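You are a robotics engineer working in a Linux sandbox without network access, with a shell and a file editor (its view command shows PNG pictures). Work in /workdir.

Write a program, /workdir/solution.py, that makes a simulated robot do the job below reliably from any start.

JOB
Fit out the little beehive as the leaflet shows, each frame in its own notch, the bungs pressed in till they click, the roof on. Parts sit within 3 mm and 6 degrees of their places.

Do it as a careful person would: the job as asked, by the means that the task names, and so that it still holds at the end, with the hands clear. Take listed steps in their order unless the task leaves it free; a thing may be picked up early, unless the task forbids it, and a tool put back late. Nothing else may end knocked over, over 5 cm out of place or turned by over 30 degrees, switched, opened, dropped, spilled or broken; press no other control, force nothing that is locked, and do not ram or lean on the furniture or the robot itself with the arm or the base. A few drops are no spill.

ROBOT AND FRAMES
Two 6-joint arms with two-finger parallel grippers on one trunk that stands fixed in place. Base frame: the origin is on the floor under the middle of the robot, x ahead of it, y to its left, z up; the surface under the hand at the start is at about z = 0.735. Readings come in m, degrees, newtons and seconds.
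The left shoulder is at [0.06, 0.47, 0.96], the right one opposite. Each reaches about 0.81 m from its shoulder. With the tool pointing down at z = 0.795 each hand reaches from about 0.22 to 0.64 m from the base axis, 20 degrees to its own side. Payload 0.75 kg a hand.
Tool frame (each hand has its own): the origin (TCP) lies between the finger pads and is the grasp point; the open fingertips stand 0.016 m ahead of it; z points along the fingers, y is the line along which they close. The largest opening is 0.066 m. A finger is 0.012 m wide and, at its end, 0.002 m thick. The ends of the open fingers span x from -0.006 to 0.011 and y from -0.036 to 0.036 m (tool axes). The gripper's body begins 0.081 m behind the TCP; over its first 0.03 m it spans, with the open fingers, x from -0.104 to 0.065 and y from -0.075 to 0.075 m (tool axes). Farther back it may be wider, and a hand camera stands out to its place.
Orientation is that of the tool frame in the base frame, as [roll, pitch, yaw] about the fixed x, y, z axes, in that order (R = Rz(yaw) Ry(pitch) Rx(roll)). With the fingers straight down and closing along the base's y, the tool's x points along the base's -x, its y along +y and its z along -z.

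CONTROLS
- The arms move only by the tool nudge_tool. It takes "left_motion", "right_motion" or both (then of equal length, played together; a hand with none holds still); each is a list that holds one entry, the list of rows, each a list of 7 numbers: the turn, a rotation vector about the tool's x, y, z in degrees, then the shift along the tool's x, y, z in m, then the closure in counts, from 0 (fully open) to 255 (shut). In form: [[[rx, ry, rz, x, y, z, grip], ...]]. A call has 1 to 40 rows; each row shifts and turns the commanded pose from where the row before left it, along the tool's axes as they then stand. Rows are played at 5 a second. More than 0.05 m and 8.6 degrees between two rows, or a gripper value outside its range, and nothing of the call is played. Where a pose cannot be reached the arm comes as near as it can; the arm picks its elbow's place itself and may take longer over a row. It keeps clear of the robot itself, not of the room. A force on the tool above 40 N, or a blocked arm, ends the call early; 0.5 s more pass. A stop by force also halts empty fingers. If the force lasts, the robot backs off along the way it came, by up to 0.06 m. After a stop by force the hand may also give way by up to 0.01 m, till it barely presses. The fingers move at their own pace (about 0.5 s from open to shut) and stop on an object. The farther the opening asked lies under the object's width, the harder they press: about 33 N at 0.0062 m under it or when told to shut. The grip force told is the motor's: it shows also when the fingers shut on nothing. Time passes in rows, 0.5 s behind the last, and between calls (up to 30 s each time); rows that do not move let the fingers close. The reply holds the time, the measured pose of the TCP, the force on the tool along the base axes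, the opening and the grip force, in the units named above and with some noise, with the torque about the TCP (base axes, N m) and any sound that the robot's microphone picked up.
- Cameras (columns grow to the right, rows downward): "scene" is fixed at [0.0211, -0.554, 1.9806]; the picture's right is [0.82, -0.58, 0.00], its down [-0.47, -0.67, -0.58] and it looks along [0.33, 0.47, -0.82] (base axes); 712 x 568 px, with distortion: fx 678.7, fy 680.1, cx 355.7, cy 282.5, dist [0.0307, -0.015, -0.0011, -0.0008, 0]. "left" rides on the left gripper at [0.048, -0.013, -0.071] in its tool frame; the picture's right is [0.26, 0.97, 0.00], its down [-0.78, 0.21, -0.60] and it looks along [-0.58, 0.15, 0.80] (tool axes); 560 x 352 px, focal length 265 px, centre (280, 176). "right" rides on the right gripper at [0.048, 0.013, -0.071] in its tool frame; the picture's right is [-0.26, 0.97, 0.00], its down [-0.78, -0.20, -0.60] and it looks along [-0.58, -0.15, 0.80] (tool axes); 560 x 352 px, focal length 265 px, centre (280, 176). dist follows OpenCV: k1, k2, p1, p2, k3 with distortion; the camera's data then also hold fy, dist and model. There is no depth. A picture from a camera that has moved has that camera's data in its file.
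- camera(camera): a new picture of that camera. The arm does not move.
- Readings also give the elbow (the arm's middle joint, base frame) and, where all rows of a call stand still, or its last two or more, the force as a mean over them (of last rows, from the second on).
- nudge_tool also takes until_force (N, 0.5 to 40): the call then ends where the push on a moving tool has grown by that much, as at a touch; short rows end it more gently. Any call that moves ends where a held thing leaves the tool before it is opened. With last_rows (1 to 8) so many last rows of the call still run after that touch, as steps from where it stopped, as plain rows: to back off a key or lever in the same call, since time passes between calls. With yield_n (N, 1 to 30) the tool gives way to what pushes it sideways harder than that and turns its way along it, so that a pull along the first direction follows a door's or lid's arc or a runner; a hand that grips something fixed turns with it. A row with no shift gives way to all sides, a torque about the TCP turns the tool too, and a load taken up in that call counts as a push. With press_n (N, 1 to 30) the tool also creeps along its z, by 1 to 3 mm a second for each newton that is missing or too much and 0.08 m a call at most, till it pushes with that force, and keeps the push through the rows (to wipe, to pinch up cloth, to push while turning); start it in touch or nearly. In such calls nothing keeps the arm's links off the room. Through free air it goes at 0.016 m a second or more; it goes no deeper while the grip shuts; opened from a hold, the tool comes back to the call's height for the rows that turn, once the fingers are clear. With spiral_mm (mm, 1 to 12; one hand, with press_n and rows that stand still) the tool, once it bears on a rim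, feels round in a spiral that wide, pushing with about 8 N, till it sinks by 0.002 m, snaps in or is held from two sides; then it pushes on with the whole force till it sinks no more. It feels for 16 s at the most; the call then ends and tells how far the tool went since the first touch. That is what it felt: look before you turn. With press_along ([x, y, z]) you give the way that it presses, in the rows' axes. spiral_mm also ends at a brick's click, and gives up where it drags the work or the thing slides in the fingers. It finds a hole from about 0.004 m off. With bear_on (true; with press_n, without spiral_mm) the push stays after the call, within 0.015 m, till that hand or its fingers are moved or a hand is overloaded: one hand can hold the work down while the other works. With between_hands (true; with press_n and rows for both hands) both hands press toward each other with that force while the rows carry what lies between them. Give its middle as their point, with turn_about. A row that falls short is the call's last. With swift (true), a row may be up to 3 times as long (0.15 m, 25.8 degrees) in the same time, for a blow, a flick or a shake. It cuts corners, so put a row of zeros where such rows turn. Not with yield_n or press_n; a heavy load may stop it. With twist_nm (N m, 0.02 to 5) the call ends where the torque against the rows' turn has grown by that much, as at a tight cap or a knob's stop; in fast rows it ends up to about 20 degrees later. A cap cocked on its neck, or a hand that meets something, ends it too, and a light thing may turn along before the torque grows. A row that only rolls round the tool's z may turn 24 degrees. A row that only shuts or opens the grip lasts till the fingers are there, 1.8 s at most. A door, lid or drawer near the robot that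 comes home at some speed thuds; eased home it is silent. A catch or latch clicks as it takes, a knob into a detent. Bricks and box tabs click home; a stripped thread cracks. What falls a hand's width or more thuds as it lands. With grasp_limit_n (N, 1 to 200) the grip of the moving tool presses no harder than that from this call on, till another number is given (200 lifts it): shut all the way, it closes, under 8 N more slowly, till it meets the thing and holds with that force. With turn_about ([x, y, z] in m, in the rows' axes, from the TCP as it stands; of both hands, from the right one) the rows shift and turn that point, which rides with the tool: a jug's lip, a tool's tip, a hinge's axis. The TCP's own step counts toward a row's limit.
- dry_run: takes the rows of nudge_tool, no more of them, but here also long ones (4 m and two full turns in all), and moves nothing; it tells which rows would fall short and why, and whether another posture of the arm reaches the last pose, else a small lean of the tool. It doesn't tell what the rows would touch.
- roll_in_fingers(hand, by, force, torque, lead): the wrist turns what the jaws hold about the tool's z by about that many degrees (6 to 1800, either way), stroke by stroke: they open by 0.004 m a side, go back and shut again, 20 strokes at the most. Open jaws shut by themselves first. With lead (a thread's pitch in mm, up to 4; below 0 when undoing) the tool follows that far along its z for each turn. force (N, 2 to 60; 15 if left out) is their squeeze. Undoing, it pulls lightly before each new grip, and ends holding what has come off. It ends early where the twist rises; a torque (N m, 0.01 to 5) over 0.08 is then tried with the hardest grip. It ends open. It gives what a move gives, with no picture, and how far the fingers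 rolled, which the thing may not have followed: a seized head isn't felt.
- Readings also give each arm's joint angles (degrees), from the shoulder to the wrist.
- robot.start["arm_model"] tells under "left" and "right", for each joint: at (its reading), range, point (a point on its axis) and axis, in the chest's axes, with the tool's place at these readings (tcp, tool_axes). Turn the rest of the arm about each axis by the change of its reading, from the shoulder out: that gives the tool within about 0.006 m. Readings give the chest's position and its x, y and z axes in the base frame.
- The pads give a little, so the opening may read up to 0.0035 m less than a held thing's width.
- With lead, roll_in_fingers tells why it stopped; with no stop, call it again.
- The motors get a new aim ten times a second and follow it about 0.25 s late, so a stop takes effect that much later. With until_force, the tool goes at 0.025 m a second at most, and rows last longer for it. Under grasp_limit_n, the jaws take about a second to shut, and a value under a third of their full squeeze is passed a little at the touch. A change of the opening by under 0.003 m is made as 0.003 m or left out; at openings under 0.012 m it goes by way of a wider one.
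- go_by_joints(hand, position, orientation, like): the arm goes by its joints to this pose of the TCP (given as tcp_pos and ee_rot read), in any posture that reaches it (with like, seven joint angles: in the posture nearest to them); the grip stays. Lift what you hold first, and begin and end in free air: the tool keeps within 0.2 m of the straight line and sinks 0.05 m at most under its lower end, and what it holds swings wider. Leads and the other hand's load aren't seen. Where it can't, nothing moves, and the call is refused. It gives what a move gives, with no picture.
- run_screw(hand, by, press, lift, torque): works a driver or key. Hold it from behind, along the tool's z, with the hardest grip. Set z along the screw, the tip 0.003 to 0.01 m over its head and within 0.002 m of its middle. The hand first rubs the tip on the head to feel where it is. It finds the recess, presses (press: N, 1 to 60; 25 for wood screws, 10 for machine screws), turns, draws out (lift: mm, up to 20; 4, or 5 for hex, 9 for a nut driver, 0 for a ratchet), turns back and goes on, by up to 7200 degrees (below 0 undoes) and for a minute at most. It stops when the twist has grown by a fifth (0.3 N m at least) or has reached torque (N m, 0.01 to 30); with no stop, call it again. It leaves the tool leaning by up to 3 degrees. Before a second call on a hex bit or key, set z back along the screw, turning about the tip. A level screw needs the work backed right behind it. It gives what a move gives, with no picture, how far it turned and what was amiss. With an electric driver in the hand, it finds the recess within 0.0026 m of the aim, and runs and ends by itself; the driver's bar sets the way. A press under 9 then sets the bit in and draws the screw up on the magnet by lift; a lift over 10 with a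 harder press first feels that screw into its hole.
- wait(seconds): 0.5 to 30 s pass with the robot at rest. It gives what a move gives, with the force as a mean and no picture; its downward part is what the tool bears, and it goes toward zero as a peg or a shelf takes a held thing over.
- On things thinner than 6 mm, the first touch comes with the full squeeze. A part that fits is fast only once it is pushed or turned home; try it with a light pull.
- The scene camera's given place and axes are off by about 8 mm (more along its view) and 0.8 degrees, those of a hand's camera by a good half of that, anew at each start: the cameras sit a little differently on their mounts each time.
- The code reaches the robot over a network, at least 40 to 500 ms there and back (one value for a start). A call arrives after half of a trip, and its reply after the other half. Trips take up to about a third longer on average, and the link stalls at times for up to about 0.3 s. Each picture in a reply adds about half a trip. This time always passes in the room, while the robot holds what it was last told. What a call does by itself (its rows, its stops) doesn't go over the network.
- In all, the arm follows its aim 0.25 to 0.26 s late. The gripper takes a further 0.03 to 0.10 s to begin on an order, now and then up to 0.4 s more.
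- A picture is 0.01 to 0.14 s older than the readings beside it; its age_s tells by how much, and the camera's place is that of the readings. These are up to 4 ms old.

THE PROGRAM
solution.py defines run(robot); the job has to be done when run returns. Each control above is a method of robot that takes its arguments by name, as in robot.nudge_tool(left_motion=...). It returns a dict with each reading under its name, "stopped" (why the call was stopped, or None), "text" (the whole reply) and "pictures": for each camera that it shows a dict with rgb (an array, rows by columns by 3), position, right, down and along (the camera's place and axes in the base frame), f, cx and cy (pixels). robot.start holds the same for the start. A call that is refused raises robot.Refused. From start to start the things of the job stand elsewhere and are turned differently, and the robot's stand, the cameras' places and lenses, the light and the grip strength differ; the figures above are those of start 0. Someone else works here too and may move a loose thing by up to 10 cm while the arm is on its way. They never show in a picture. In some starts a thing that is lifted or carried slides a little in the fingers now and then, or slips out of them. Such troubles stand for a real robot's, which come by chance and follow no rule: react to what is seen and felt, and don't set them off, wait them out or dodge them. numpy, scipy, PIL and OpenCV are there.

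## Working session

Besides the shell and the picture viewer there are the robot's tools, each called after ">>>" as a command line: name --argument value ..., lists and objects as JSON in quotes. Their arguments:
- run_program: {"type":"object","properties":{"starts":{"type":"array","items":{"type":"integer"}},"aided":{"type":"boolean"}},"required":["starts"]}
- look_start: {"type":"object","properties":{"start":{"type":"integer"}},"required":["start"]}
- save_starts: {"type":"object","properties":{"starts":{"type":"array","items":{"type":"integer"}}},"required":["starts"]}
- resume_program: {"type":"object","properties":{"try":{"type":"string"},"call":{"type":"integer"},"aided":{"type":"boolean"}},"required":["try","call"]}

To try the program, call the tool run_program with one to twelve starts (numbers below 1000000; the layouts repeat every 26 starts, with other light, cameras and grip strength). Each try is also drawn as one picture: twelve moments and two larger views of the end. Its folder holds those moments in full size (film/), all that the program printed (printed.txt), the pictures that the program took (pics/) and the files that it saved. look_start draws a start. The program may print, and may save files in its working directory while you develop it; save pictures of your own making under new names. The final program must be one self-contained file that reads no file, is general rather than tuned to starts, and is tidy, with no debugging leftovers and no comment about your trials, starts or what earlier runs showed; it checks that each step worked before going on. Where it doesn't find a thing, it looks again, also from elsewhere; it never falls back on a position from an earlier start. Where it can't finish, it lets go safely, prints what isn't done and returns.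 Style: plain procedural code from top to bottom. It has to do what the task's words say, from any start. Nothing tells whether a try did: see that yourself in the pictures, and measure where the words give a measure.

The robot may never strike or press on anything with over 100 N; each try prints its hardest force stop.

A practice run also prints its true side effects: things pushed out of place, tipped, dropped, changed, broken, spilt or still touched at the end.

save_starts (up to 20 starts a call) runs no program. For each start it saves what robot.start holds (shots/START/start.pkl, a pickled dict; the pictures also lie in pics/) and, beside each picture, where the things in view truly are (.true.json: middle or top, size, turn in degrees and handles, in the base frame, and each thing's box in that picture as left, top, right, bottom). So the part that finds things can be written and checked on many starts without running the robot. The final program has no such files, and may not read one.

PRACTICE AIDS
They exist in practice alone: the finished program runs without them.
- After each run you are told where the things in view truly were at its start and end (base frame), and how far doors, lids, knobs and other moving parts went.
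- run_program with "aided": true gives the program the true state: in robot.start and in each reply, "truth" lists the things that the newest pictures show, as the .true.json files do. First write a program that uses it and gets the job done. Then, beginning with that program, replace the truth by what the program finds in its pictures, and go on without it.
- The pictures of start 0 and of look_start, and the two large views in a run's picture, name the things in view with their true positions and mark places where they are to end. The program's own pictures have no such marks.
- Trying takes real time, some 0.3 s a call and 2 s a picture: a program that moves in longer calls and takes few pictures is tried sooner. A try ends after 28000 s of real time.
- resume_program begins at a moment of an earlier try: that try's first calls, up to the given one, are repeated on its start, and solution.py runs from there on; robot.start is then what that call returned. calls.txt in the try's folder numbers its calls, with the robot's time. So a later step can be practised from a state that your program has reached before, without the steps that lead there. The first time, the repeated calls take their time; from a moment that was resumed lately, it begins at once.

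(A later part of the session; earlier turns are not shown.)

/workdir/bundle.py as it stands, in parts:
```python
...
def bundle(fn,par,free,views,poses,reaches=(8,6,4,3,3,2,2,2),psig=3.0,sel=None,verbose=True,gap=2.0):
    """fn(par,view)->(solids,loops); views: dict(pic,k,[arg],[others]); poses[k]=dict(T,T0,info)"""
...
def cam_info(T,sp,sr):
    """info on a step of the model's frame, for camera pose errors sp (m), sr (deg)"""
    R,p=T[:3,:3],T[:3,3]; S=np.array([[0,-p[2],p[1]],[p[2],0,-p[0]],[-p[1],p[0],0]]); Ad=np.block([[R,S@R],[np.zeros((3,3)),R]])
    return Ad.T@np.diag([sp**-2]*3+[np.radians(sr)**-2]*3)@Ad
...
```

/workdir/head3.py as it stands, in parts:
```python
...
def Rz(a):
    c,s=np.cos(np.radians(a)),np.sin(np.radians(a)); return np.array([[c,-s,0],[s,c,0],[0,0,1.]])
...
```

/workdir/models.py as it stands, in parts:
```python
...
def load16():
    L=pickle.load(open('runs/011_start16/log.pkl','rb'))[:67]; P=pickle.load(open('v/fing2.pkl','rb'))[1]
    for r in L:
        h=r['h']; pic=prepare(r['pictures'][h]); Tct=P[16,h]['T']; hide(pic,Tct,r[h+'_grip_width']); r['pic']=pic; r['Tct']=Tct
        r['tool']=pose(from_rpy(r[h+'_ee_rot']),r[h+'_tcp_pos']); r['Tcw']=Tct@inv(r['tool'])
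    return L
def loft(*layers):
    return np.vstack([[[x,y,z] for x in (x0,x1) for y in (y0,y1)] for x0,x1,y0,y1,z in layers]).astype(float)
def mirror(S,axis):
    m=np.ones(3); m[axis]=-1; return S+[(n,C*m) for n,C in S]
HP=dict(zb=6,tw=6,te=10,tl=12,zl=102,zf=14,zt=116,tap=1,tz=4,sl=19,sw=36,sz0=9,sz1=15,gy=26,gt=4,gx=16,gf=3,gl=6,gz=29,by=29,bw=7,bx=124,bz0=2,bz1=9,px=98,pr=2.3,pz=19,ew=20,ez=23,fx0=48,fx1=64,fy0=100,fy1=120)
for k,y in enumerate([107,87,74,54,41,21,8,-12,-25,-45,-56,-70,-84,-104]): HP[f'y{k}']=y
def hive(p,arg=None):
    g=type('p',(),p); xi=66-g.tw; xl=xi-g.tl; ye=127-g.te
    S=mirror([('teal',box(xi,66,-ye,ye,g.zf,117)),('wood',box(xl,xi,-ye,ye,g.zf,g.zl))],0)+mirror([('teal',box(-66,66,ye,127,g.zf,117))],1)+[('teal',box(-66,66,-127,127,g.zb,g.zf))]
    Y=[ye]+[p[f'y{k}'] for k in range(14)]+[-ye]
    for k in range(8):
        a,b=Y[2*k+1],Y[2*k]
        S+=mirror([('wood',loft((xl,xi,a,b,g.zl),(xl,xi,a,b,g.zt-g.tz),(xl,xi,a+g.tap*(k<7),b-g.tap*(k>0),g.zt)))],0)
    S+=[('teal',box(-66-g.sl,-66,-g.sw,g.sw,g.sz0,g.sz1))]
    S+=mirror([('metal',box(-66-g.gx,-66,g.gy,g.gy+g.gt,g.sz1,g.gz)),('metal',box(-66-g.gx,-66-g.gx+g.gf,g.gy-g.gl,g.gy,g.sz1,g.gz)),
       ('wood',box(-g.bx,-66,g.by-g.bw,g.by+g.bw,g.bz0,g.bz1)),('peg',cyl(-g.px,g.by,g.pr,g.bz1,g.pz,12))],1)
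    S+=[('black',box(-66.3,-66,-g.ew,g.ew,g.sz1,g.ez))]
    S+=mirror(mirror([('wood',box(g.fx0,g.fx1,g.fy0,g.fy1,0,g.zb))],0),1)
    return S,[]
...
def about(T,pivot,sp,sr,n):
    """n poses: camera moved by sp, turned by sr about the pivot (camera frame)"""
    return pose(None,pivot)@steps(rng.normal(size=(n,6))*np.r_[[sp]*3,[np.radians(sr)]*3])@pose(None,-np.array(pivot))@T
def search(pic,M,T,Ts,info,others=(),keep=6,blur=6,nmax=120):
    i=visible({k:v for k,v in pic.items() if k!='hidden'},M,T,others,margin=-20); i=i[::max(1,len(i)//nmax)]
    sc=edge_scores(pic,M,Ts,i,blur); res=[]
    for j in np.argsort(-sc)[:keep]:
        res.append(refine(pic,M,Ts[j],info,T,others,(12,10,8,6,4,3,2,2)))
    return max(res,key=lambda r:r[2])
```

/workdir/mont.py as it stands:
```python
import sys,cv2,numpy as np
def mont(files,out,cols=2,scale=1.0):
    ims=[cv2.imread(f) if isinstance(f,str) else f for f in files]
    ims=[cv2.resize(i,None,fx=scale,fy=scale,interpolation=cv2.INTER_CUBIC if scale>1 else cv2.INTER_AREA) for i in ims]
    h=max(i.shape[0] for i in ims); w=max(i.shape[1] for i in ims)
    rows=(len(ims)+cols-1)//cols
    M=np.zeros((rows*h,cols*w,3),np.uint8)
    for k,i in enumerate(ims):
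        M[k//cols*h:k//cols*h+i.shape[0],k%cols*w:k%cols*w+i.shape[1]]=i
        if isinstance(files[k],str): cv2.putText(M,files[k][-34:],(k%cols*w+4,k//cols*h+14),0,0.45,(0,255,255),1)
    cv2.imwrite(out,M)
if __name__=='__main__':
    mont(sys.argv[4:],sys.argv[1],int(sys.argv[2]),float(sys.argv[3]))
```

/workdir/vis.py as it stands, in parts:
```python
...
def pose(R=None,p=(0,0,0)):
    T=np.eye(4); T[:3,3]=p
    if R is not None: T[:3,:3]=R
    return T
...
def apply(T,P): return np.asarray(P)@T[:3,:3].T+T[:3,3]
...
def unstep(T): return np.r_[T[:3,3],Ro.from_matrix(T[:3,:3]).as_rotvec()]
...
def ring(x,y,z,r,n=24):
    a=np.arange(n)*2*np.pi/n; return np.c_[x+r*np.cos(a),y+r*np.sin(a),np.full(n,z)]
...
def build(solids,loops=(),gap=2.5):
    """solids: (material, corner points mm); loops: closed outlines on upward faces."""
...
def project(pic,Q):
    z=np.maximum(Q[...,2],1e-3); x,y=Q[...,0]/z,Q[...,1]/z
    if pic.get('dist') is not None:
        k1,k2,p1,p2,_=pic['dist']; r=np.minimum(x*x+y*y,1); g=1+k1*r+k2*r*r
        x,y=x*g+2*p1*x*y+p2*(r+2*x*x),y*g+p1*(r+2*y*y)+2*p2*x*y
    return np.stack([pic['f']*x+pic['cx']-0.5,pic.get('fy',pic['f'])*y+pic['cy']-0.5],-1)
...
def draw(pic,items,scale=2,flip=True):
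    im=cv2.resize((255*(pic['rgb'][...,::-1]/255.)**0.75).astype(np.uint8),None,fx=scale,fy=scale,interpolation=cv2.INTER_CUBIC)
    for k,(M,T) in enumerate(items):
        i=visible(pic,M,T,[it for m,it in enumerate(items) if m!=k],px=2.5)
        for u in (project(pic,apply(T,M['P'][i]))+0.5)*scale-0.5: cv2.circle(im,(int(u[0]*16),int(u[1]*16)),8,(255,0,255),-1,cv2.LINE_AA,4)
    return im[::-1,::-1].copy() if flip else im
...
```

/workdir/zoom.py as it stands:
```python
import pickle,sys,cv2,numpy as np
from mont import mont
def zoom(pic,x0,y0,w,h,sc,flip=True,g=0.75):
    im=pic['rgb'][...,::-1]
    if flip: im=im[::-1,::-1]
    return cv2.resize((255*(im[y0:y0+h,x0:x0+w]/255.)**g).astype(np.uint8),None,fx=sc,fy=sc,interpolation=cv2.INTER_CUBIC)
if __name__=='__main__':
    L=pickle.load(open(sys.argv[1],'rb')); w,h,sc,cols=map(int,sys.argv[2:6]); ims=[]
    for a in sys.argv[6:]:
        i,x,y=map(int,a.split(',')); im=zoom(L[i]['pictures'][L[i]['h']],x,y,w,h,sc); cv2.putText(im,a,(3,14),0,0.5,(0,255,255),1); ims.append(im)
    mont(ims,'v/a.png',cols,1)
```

View /workdir/v/a.png

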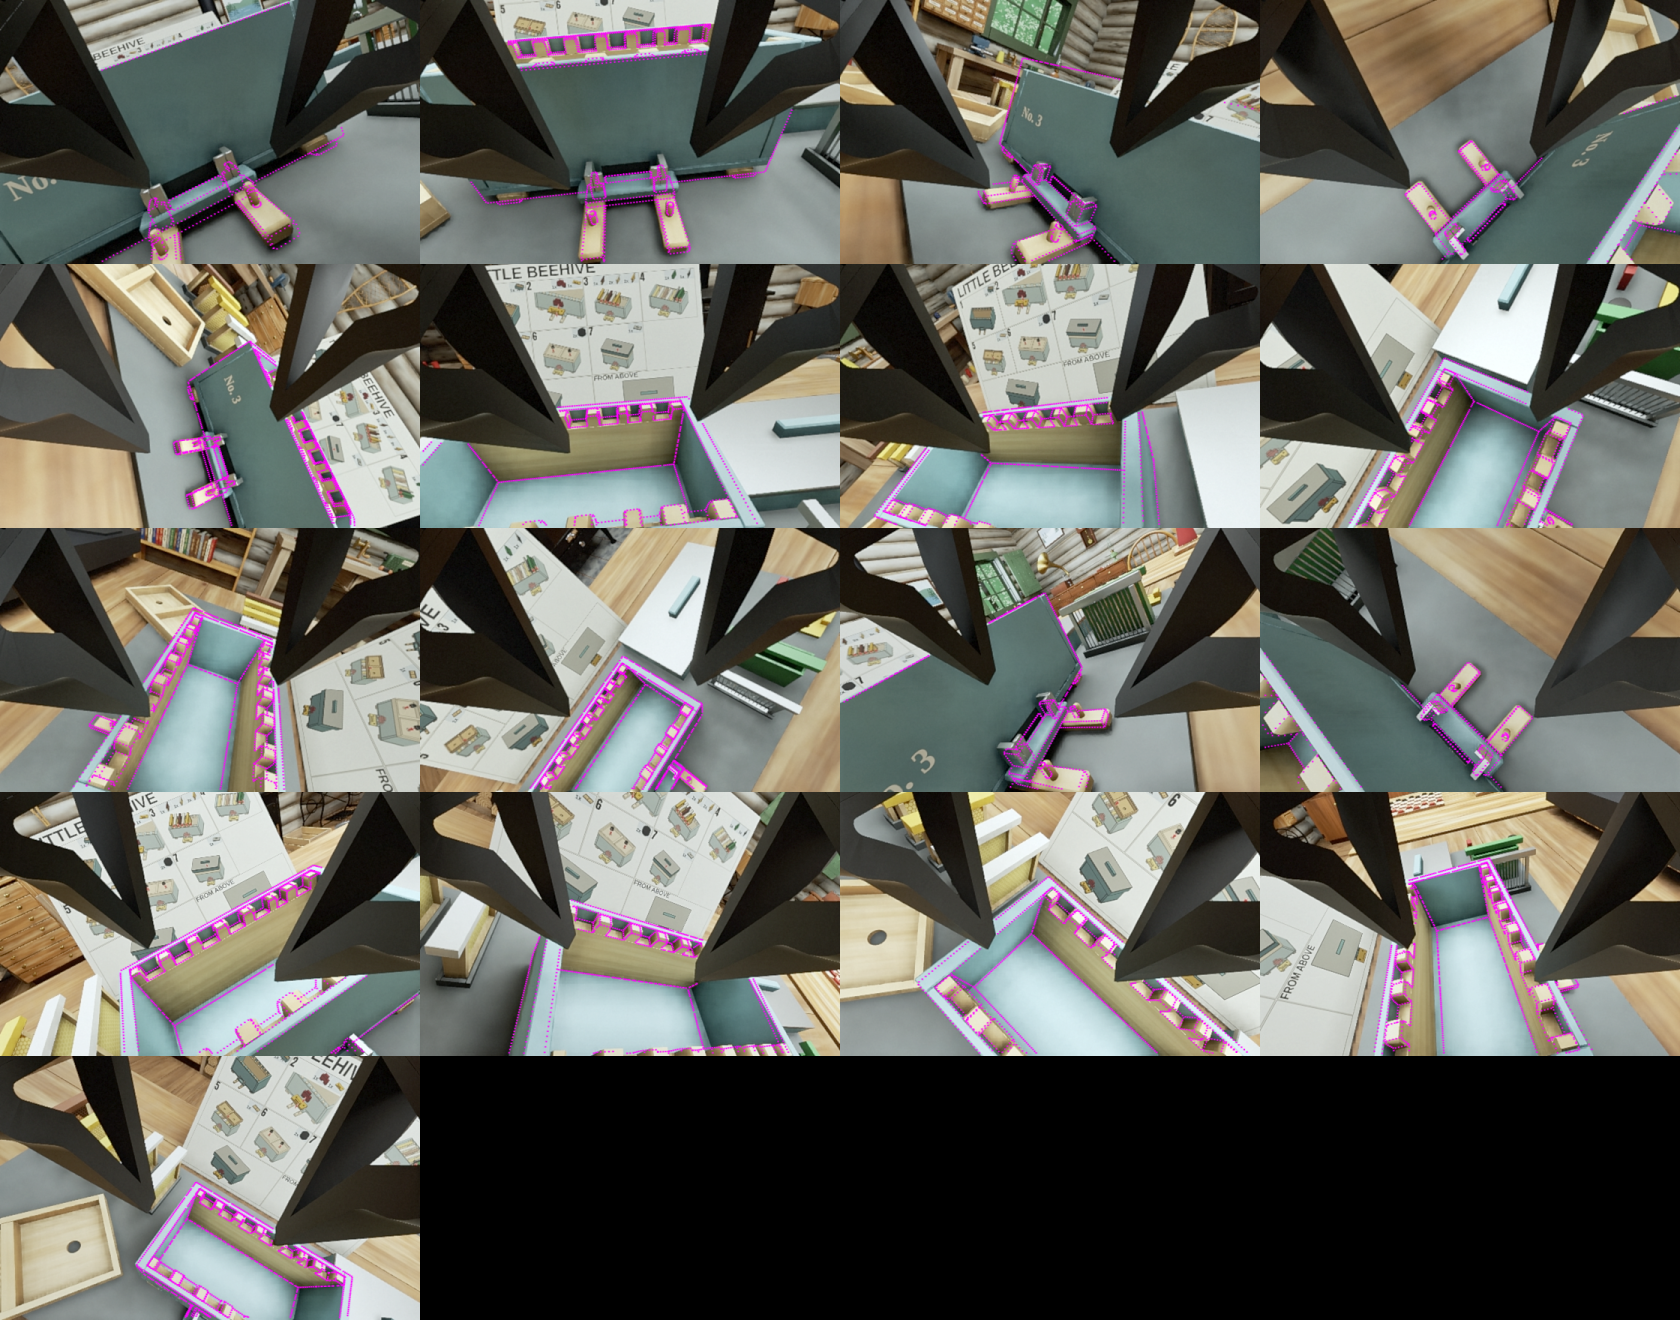

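```bash
cd /workdir && cat > t7.py <<'E'
from models import *
from mont import mont
L=load16(); H=pose(None,[0.555,0.015,0.744]); out=pickle.load(open('v/hiveT.pkl','rb'))
views=[dict(pic=L[k]['pic'],k=k) for k in out]; poses={k:dict(T=T,T0=L[k]['Tcw']@H,info=cam_info(T,0.02,5)) for k,T in out.items()}
HP.update(gz=33,sz0=12,sz1=18,bz0=4,bz1=12,pz=22,ez=26,zb=8)
p=bundle(hive,HP,list(HP),views,poses,reaches=(14,12,12,10,10,8,8,8,6,6,6,5,5,4,4,3,3,3,2,2,2),psig=5)
pickle.dump((p,poses),open('v/hivefit.pkl','wb'))
D={v['k']:draw(v['pic'],[(v['M'],poses[v['k']]['T'])],3) for v in views}
mont([D[k][3*y:3*y+480,3*x:3*x+810] for k,x,y in[(64,90,190),(31,170,150),(27,180,190),(28,150,190),(61,150,170),(66,30,160)]],'v/a.png',2,1)
E
time python3 t7.py
```

```text
zb=4.08(0.22) tw=6.13(0.04) te=12.11(0.06) tl=10.05(0.04) zl=99.69(0.09) zf=24.08(0.16) zt=117.86(0.06) tap=1.07(0.07) tz=1.92(0.30) sl=19.24(0.12) sw=40.16(0.12) sz0=14.35(0.22) sz1=20.63(0.19) gy=25.88(0.11) gt=5.20(0.13) gx=15.59(0.13) gf=2.49(0.21) gl=7.90(0.15) gz=40.16(0.19) by=28.05(0.05) bw=8.17(0.04) bx=124.41(0.15) bz0=10.48(0.24) bz1=10.50(0.22) px=100.99(0.18) pr=2.80(0.08) pz=25.60(0.29) ew=20.08(0.45) ez=22.42(0.19) fx0=48.00(5.00) fx1=62.23(0.38) fy0=101.92(1.25) fy1=119.37(2.48) y0=106.64(0.15) y1=87.55(0.14) y2=72.49(0.15) y3=53.53(0.13) y4=38.60(0.14) y5=19.52(0.14) y6=4.62(0.15) y7=-14.45(0.13) y8=-29.30(0.13) y9=-48.52(0.13) y10=-60.33(0.13) y11=-71.53(0.12) y12=-87.39(0.15) y13=-102.57(0.13)
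scores 0.74 0.67 0.41 0.77 0.66 0.75 0.78 0.81 0.81 0.80 0.69 0.78 0.76 0.79 0.83 0.81 0.78
real	0m5.250s
user	0m7.621s
sys	0m0.399s
```

View /workdir/v/a.png

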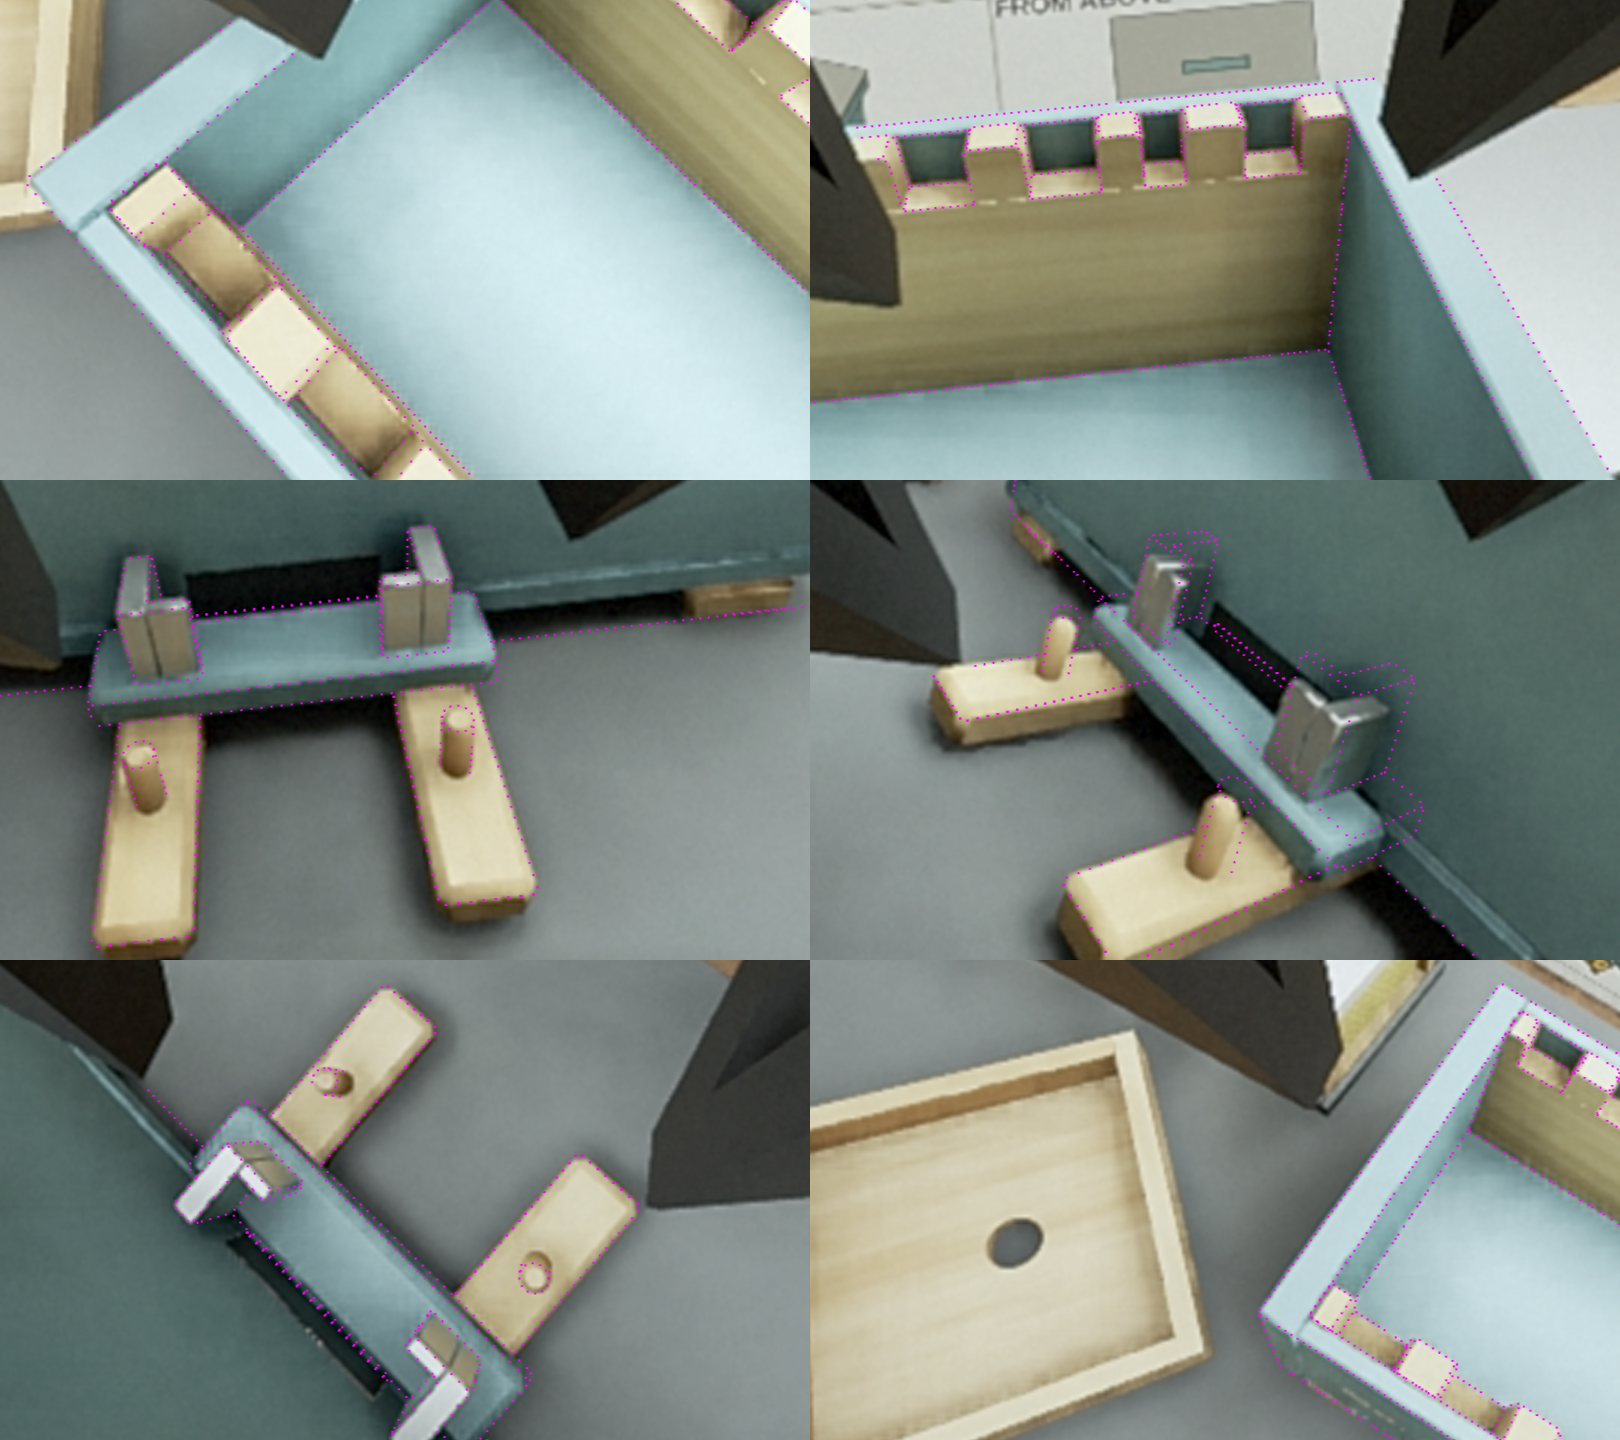

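```bash
cd /workdir && python3 - <<'E'
import re
s=open('models.py').read()
s=s.replace("g.zf,117))","g.zf,g.zr))").replace("HP=dict(zb=6,","HP=dict(zr=116,zb=6,")
open('models.py','w').write(s)
E
cat > t8.py <<'E'
from models import *
from mont import mont
L=load16(); H=pose(None,[0.555,0.015,0.744]); p,poses=pickle.load(open('v/hivefit.pkl','rb'))
p.update(zr=116,zt=117,zl=99,zf=23,bz0=5,bz1=13,zb=11,ez=31,sz0=13,sz1=21,gz=40,pz=27,fx0=48,fx1=64)
M=build(*hive(p))
for k in (26,27,28,29,30,60,61):
    r=L[k]; T0=poses[k]['T']; T,A,s,n=search(r['pic'],M,T0,about(T0,apply(r['Tct'],[0,0,0]),0.004,1.5,6000),cam_info(T0,0.015,4),keep=10,blur=4); poses[k]['T']=T
views=[dict(pic=L[k]['pic'],k=k) for k in poses]
p=bundle(hive,p,[k for k in p if k not in('zt','fx0')],views,poses,reaches=(6,6,6,5,5,5,4,4,4,3,3,3,2,2,2,2,2),psig=3)
pickle.dump((p,poses),open('v/hivefit2.pkl','wb'))
D={v['k']:draw(v['pic'],[(v['M'],poses[v['k']]['T'])],3) for v in views}
mont([D[k][3*y:3*y+480,3*x:3*x+810] for k,x,y in[(26,170,190),(60,200,190),(27,180,190),(28,150,190)]],'v/a.png',2,1)
for k in poses:
    r=L[k]; E=inv(r['tool'])@H@inv(poses[k]['T'])@r['Tct']; d=unstep(E); print(k,r['h'],(d[:3]*1000).round(1),np.degrees(d[3:]).round(1),np.delete(r[r['h']+'_joint angles'],2))
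E
time python3 t8.py
```

```text
zb=13.47(0.19) tw=6.15(0.04) te=12.11(0.06) tl=10.05(0.04) zl=98.87(0.10) zf=23.37(0.15) tap=1.07(0.07) tz=1.97(0.30) sl=19.06(0.12) sw=40.18(0.12) sz0=13.50(0.22) sz1=19.77(0.19) gy=25.82(0.11) gt=5.28(0.13) gx=15.58(0.13) gf=2.51(0.20) gl=7.81(0.14) gz=39.64(0.18) by=28.13(0.06) bw=8.14(0.04) bx=124.28(0.14) bz0=3.92(0.25) bz1=9.69(0.22) px=100.97(0.16) pr=2.88(0.07) pz=24.40(0.27) ew=20.12(0.16) ez=33.73(0.16) fx1=62.58(0.38) fy0=100.82(0.56) fy1=116.86(0.49) y0=106.58(0.15) y1=87.53(0.13) y2=72.45(0.15) y3=53.52(0.12) y4=38.56(0.14) y5=19.50(0.13) y6=4.62(0.15) y7=-14.48(0.13) y8=-29.33(0.13) y9=-48.54(0.13) y10=-60.46(0.13) y11=-71.55(0.12) y12=-87.44(0.15) y13=-102.58(0.13) zr=116.16(0.06)
scores 0.72 0.68 0.71 0.76 0.66 0.75 0.79 0.80 0.80 0.81 0.73 0.78 0.76 0.80 0.83 0.81 0.78
26 right [ 4.4 -5.2 -3.1] [-0.2  1.9  3.1] [ 62.   48.6  76.3 -62.6  41.6 111.1]
27 right [ 2.3  0.6 -2.8] [-2.1  0.7  2.5] [ 57.   54.5  48.  -19.   66.7  51.4]
28 right [ 5.7  2.  -5.5] [-1.4 -0.4  3.4] [ 58.7  36.7  93.  -65.1  23.4  38.9]
29 right [-2.2  1.7 -1.8] [ 1.2 -2.5  2. ] [ 61.6  59.1  40.1 -29.4  74.3 -85. ]
30 right [1.3 5.5 0.5] [-2.4 -0.9  1.1] [ 77.   60.   41.8 -51.4  89.8   2.7]
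31 right [ 0.5  0.8 -2.7] [-2.5  0.3  2. ] [ 47.8  52.8  32.7 -15.6  80.6  36.9]
32 right [-2.3 -0.4 -7. ] [-1.8 -1.9  2.6] [33.2 43.6 52.5 19.  64.9 -3.1]
33 right [ 0.1  2.2 -6.1] [-2.   1.7  2. ] [34.6 53.3 31.3 15.5 81.1 76.7]
34 right [-0.3 -1.1 -4.6] [ 1.1 -2.5  2.1] [ 39.6  51.6  32.4   1.9  78.7 -80.9]
35 right [ 0.5  2.5 -6.1] [-2.   1.5  1.9] [36.3 39.3 37.6 13.3 85.8 71.5]
60 left [-4.  -0.1 -2.5] [-0.5 -0.6  3.2] [ 57.5  34.   99.7 -72.3  21.6  39.4]
61 left [ 0.4  1.2 -4.4] [-0.3  0.7  2.6] [ 60.1  54.5  49.3 -28.6  73.4 -80.1]
62 left [-0.1  0.  -3.1] [-1.  -0.1  2.4] [ 49.3  56.2  27.8 -22.   87.4   8.5]
63 left [ 1.4 -0.5  0.9] [-0.8  0.4  3.2] [28.4 38.2 64.4 29.1 59.4 -0.6]
64 left [0.8 0.8 0.1] [-0.8 -0.9  2.7] [32.6 56.7 25.6 15.2 87.5 61.1]
65 left [-0.5 -0.5 -1.3] [0.  1.  2.6] [ 36.9  51.1  33.8   4.5  82.9 -76.5]
66 left [ 0.2  0.3 -0.9] [-1.1 -0.6  2.3] [34.7 46.6 25.5 12.6 96.8 51.9]
real	0m7.624s
user	0m9.661s
sys	0m0.391s
```

View /workdir/v/a.png

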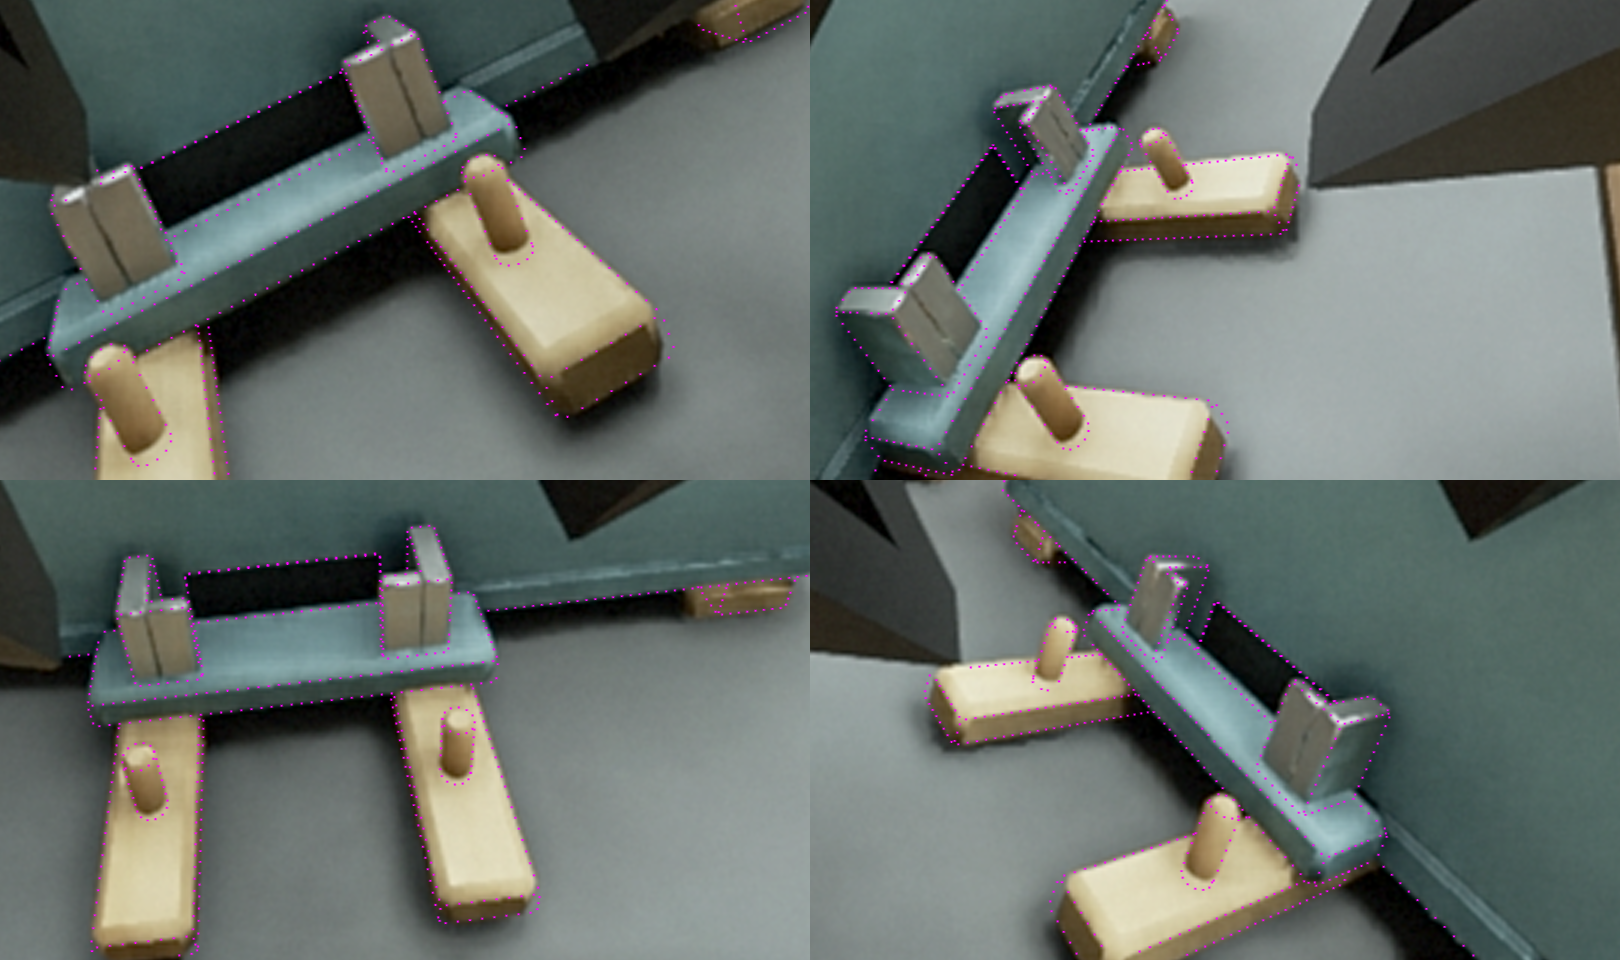

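```bash
cd /workdir && python3 zoom.py runs/011_start16/log.pkl 200 150 2 4 0,180,180 1,180,180 2,180,180 3,180,180 4,180,180 5,180,180 6,180,180 7,180,180 8,180,180 9,180,180 10,180,180 11,180,180
```

```text
(no output)
```

View /workdir/v/a.png

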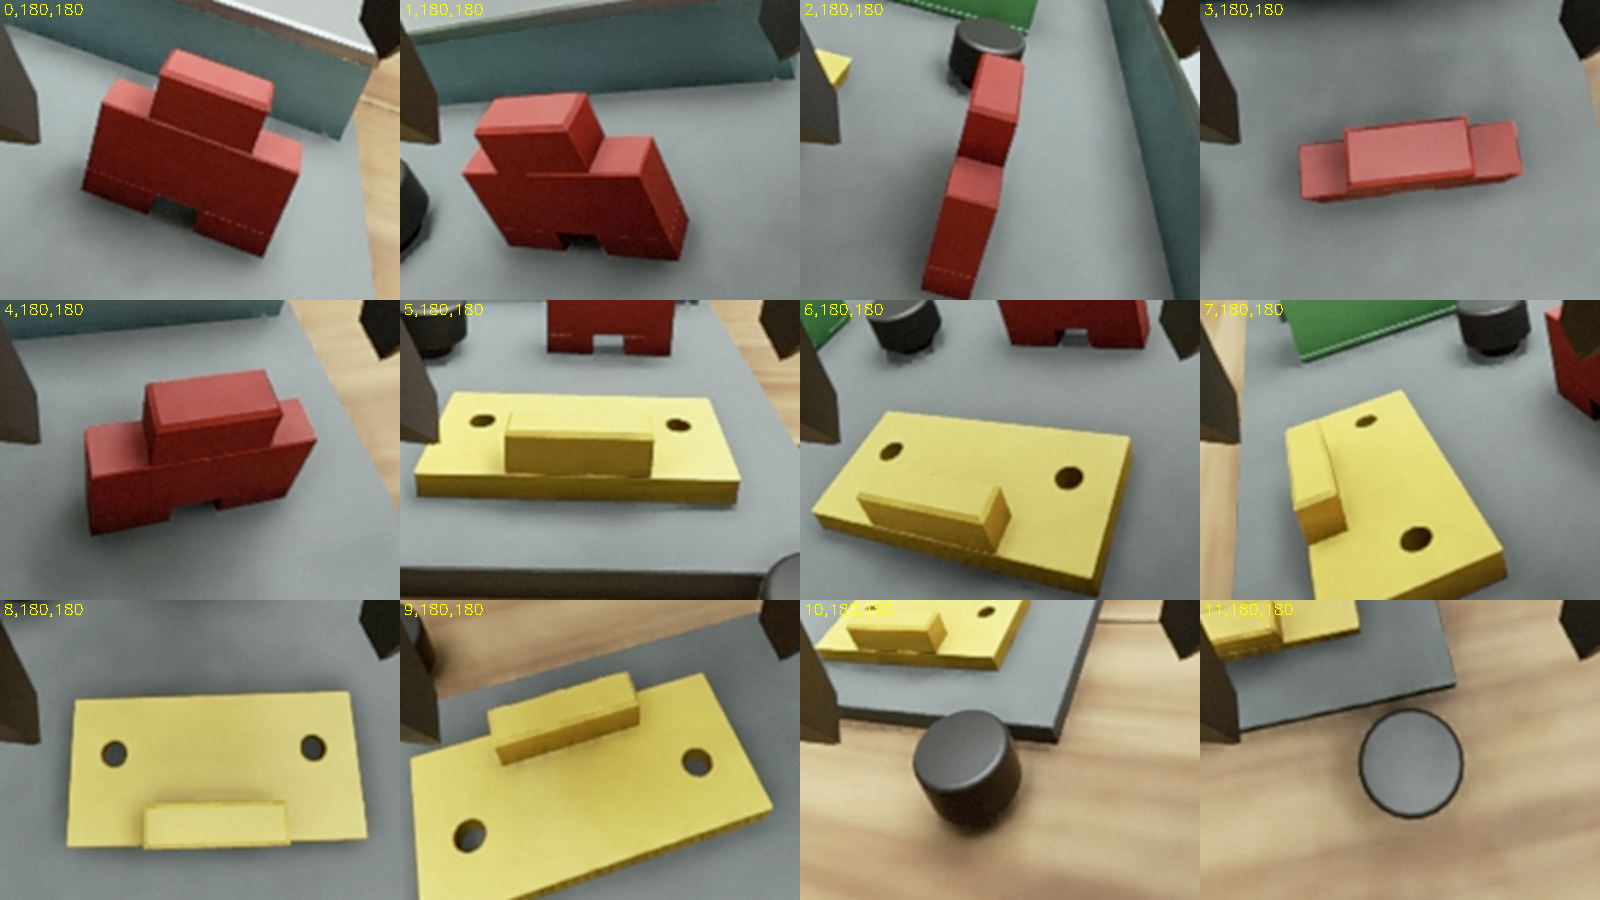

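```bash
cd /workdir && python3 zoom.py runs/011_start16/log.pkl 400 260 1 4 12,80,92 13,80,92 14,80,92 15,80,92 16,80,92 17,80,92 18,80,92 19,80,92 20,80,92 46,80,92 47,80,92 48,80,92 49,80,92 50,80,92 51,80,92 53,80,92 21,80,92 24,80,92 25,80,92 55,80,92 56,80,92 57,80,92 58,80,92 59,80,92
```

```text
(no output)
```

View /workdir/v/a.png

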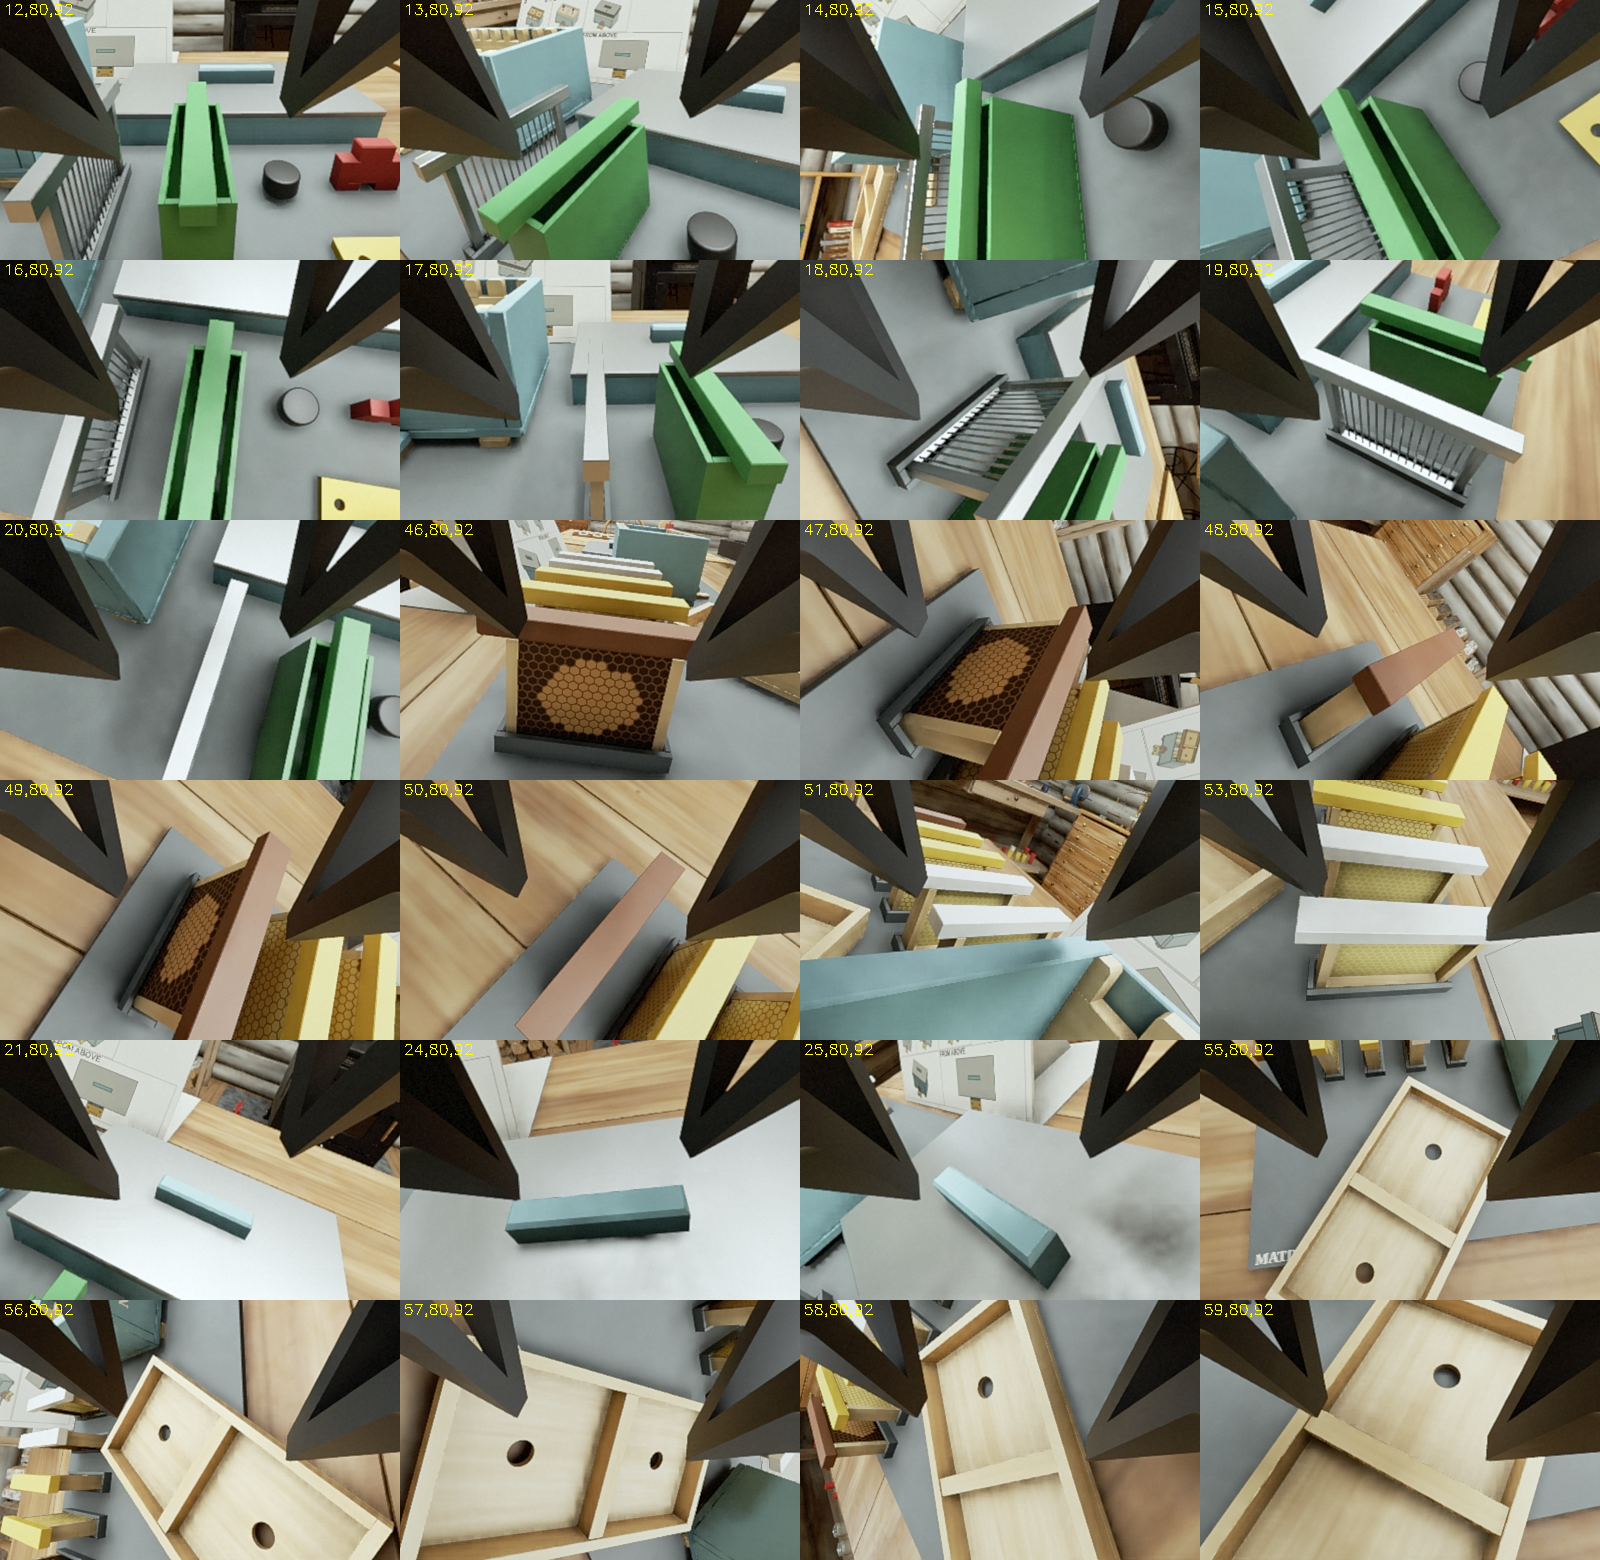

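```bash
cd /workdir && cat >> models.py <<'E'
def bevel(x0,x1,y0,y1,z0,z1,b):
    return loft((x0,x1,y0,y1,z0),(x0,x1,y0,y1,z1-b),(x0+b,x1-b,y0+b,y1-b,z1))
def rbox(x0,x1,y0,y1,z0,z1,b):
    return np.vstack([box(x0,x1,y0+b,y1-b,z0+b,z1-b),box(x0+b,x1-b,y0,y1,z0+b,z1-b),box(x0+b,x1-b,y0+b,y1-b,z0,z1)])
G=lambda p:type('p',(),p)
PP={}
PP['block']=dict(h=30,tw=13,b=1,nw=7,nh=8,t=6,tt=6)
def block(p,arg=None):
    g=G(p); return mirror([('red',box(-g.t,g.t,g.nw,25,0,g.nh))],1)+[('red',box(-g.t,g.t,-25,25,g.nh,g.h)),('red',bevel(-g.tt,g.tt,-g.tw,g.tw,g.h,44,g.b))],[]
PP['landing']=dict(h=8,x0=19.5,x1=9.5,rw=18,b=1,hx=5,hy=28,hr=3.6,top=20,w=19.5)
def landing(p,arg=None):
    g=G(p); return [('yellow',box(-g.w,g.w,-40,40,0,g.h)),('yellow',bevel(-g.x0,-g.x1,-g.rw,g.rw,g.h,g.top,g.b))],[ring(g.hx,s*g.hy,g.h,g.hr,16) for s in (1,-1)]
PP['bung']=dict(h=8,sr=9,b=1)
def bung(p,arg=None):
    g=G(p); return [('black',np.vstack([cyl(0,0,14,g.h,22-g.b),ring(0,0,22,14-g.b)])),('black',cyl(0,0,g.sr,0,g.h))],[]
PP['brood']=dict(zb=70,xo=48,xi=42,sw=9,cw=8,hx=52,hy=13,hh=12,ht=3,bh=6)
PP['found']=dict(PP['brood'],cw=1)
def holder(g):
    return mirror([('holder',box(-g.hx,g.hx,g.hy-g.ht,g.hy,0,g.hh))],1)+mirror([('holder',box(g.hx-g.ht,g.hx,g.ht-g.hy,g.hy-g.ht,0,g.hh))],0)
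def brood(p,arg=None):
    g=G(p); return [('bar',box(-59,59,-9,9,g.zb,82)),('comb',box(-g.xi,g.xi,-g.cw,g.cw,g.bh,g.zb)),('wood',box(-g.xi,g.xi,-g.sw,g.sw,0,g.bh))]+mirror([('wood',box(g.xi,g.xo,-g.sw,g.sw,0,g.zb))],0)+holder(g),[]
found=brood
PP['excl']=dict(zb=75,xo=48,xi=42,sw=3,hx=52,hy=7,hh=12,ht=3,bh=8)
def excl(p,arg=None):
    g=G(p); return [('metal',box(-59,59,-5,5,g.zb,87)),('metal',box(-g.xi,g.xi,-g.sw,g.sw,0,g.bh))]+mirror([('metal',box(g.xi,g.xo,-g.sw,g.sw,0,g.zb))],0)+holder(g),[]
PP['feeder']=dict(zb=72,bw=7,xo=48,h=71,t=3)
def feeder(p,arg=None):
    g=G(p); return [('green',box(-59,59,-g.bw,g.bw,g.zb,84))]+mirror([('green',box(-g.xo,g.xo,17-g.t,17,0,g.h))],1)+mirror([('green',box(g.xo-g.t,g.xo,g.t-17,17-g.t,0,g.h))],0),[]
PP['roof']=dict(h=41,m=2,sx=74,sy=135,hw=7,hl=40,b=1.5)
def roof(p,arg=None):
    g=G(p); return [('teal',box(-g.sx,g.sx,-g.sy,g.sy,0,g.h-g.m)),('metal',box(-76,76,-137,137,g.h-g.m,g.h)),('teal',bevel(-g.hw,g.hw,-g.hl,g.hl,g.h,59,g.b))],[]
PP['crown']=dict(f=8,rx=10,ry=10,rw=7,rh=30,hy=63,hr=9,h=30,hx=0)
def crown(p,arg=None):
    g=G(p); return [('wood',box(-66,66,-127,127,0,g.f)),('wood',box(g.rx-66,66-g.rx,-g.rw,g.rw,g.f,g.rh))]+mirror([('wood',box(66-g.rx,66,-127,127,g.f,g.h))],0)+mirror([('wood',box(g.rx-66,66-g.rx,127-g.ry,127,g.f,g.h))],1),[ring(g.hx,s*g.hy,g.f,g.hr) for s in (1,-1)]
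E
cat > t9.py <<'E'
from models import *
from mont import mont
import sys
L=load16(); B=0.744
W=dict(block=(pose(None,[0.49,-0.37,B]),[0,1,2,3,4]),landing=(pose(None,[0.42,-0.36,B]),[5,6,7,8,9]),bung=(pose(None,[0.485,-0.3,B]),[1,6,7,12,13,14,16]),
 feeder=(pose(None,[0.455,-0.235,B]),[12,13,14,15,16,17,19,20]),excl=(pose(None,[0.455,-0.17,B]),[12,13,16,17,18,19,20]),roof=(pose(None,[0.623,-0.282,B]),[12,17,21,22,23,24,25,33,35]),
 brood=(pose(None,[0.633,0.41,B]),[46,47,48,49,50]),found=(pose(None,[0.633,0.202,B]),[52,53,54,62,63,64]),crown=(pose(Rz(52),[0.419,0.294,0.742]),[55,56,57,58,59,66]))
ims=[]
try: FIT=pickle.load(open('v/parts.pkl','rb'))
except: FIT={}
for name in sys.argv[1:]:
    fn=globals()[name]; M=build(*fn(PP[name])); X,ks=W[name]; poses={}; views=[]
    for k in ks:
        r=L[k]; T0=r['Tct']@pose(Rz(-2.4))@inv(r['tool'])@X
        oth=[(build(*globals()[n](PP[n])),T0@inv(X)@W[n][0]) for n in W if n!=name and np.linalg.norm(W[n][0][:3,3]-X[:3,3])<0.13]
        T,A,s,n=search(r['pic'],M,T0,about(T0,apply(r['Tct'],[0,0,0]),0.004,2,5000),cam_info(T0,0.008,2),keep=12,blur=4,others=oth)
        poses[k]=dict(T=T,T0=T0,info=cam_info(T0,0.008,2)); views.append(dict(pic=r['pic'],k=k,others=[(m,T@inv(T0)@t) for m,t in oth]))
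    print(name); p=bundle(fn,PP[name],list(PP[name]),views,poses,reaches=(10,8,8,6,6,6,5,5,4,4,4,3,3,3,2,2,2,2),psig=4,gap=1.5); FIT[name]=(p,poses)
    for v in views[:5]:
        T=poses[v['k']]['T']; uv=np.clip(project(v['pic'],apply(T,v['M']['V'])),0,[559,351]); c=[559,351]-(uv.min(0)+uv.max(0))/2; s=max(np.ptp(uv,axis=0).max(),60)*1.1
        im=draw(v['pic'],[(v['M'],T)],330/s); ims.append(cv2.getRectSubPix(im,(330,330),tuple(c*330/s)))
pickle.dump(FIT,open('v/parts.pkl','wb'))
mont(ims,'v/a.png',5,1)
E
time python3 t9.py block landing bung feeder
```

```text
block
h=29.46(0.14) tw=12.93(0.09) b=1.08(0.07) nw=6.16(0.19) nh=7.65(0.28) t=5.76(0.07) tt=5.83(0.06)
scores 0.87 0.87 0.80 0.86 0.87
landing
h=7.04(0.14) x0=19.43(0.11) x1=9.48(0.10) rw=17.93(0.10) b=-0.02(0.06) hx=4.04(0.12) hy=27.93(0.13) hr=3.52(0.08) top=18.05(0.18) w=19.47(0.07)
scores 0.83 0.80 0.86 0.83 0.92
bung
h=5.81(0.36) sr=6.64(0.59) b=0.11(0.10)
scores 0.80 0.77 0.70 0.86 0.87 0.86 0.89
feeder
zb=73.39(0.10) bw=7.07(0.04) xo=46.77(0.11) h=72.17(0.10) t=3.27(0.05)
scores 0.77 0.88 0.93 0.85 0.82 0.85 0.87 0.70
real	0m7.286s
user	0m6.861s
sys	0m0.636s
```

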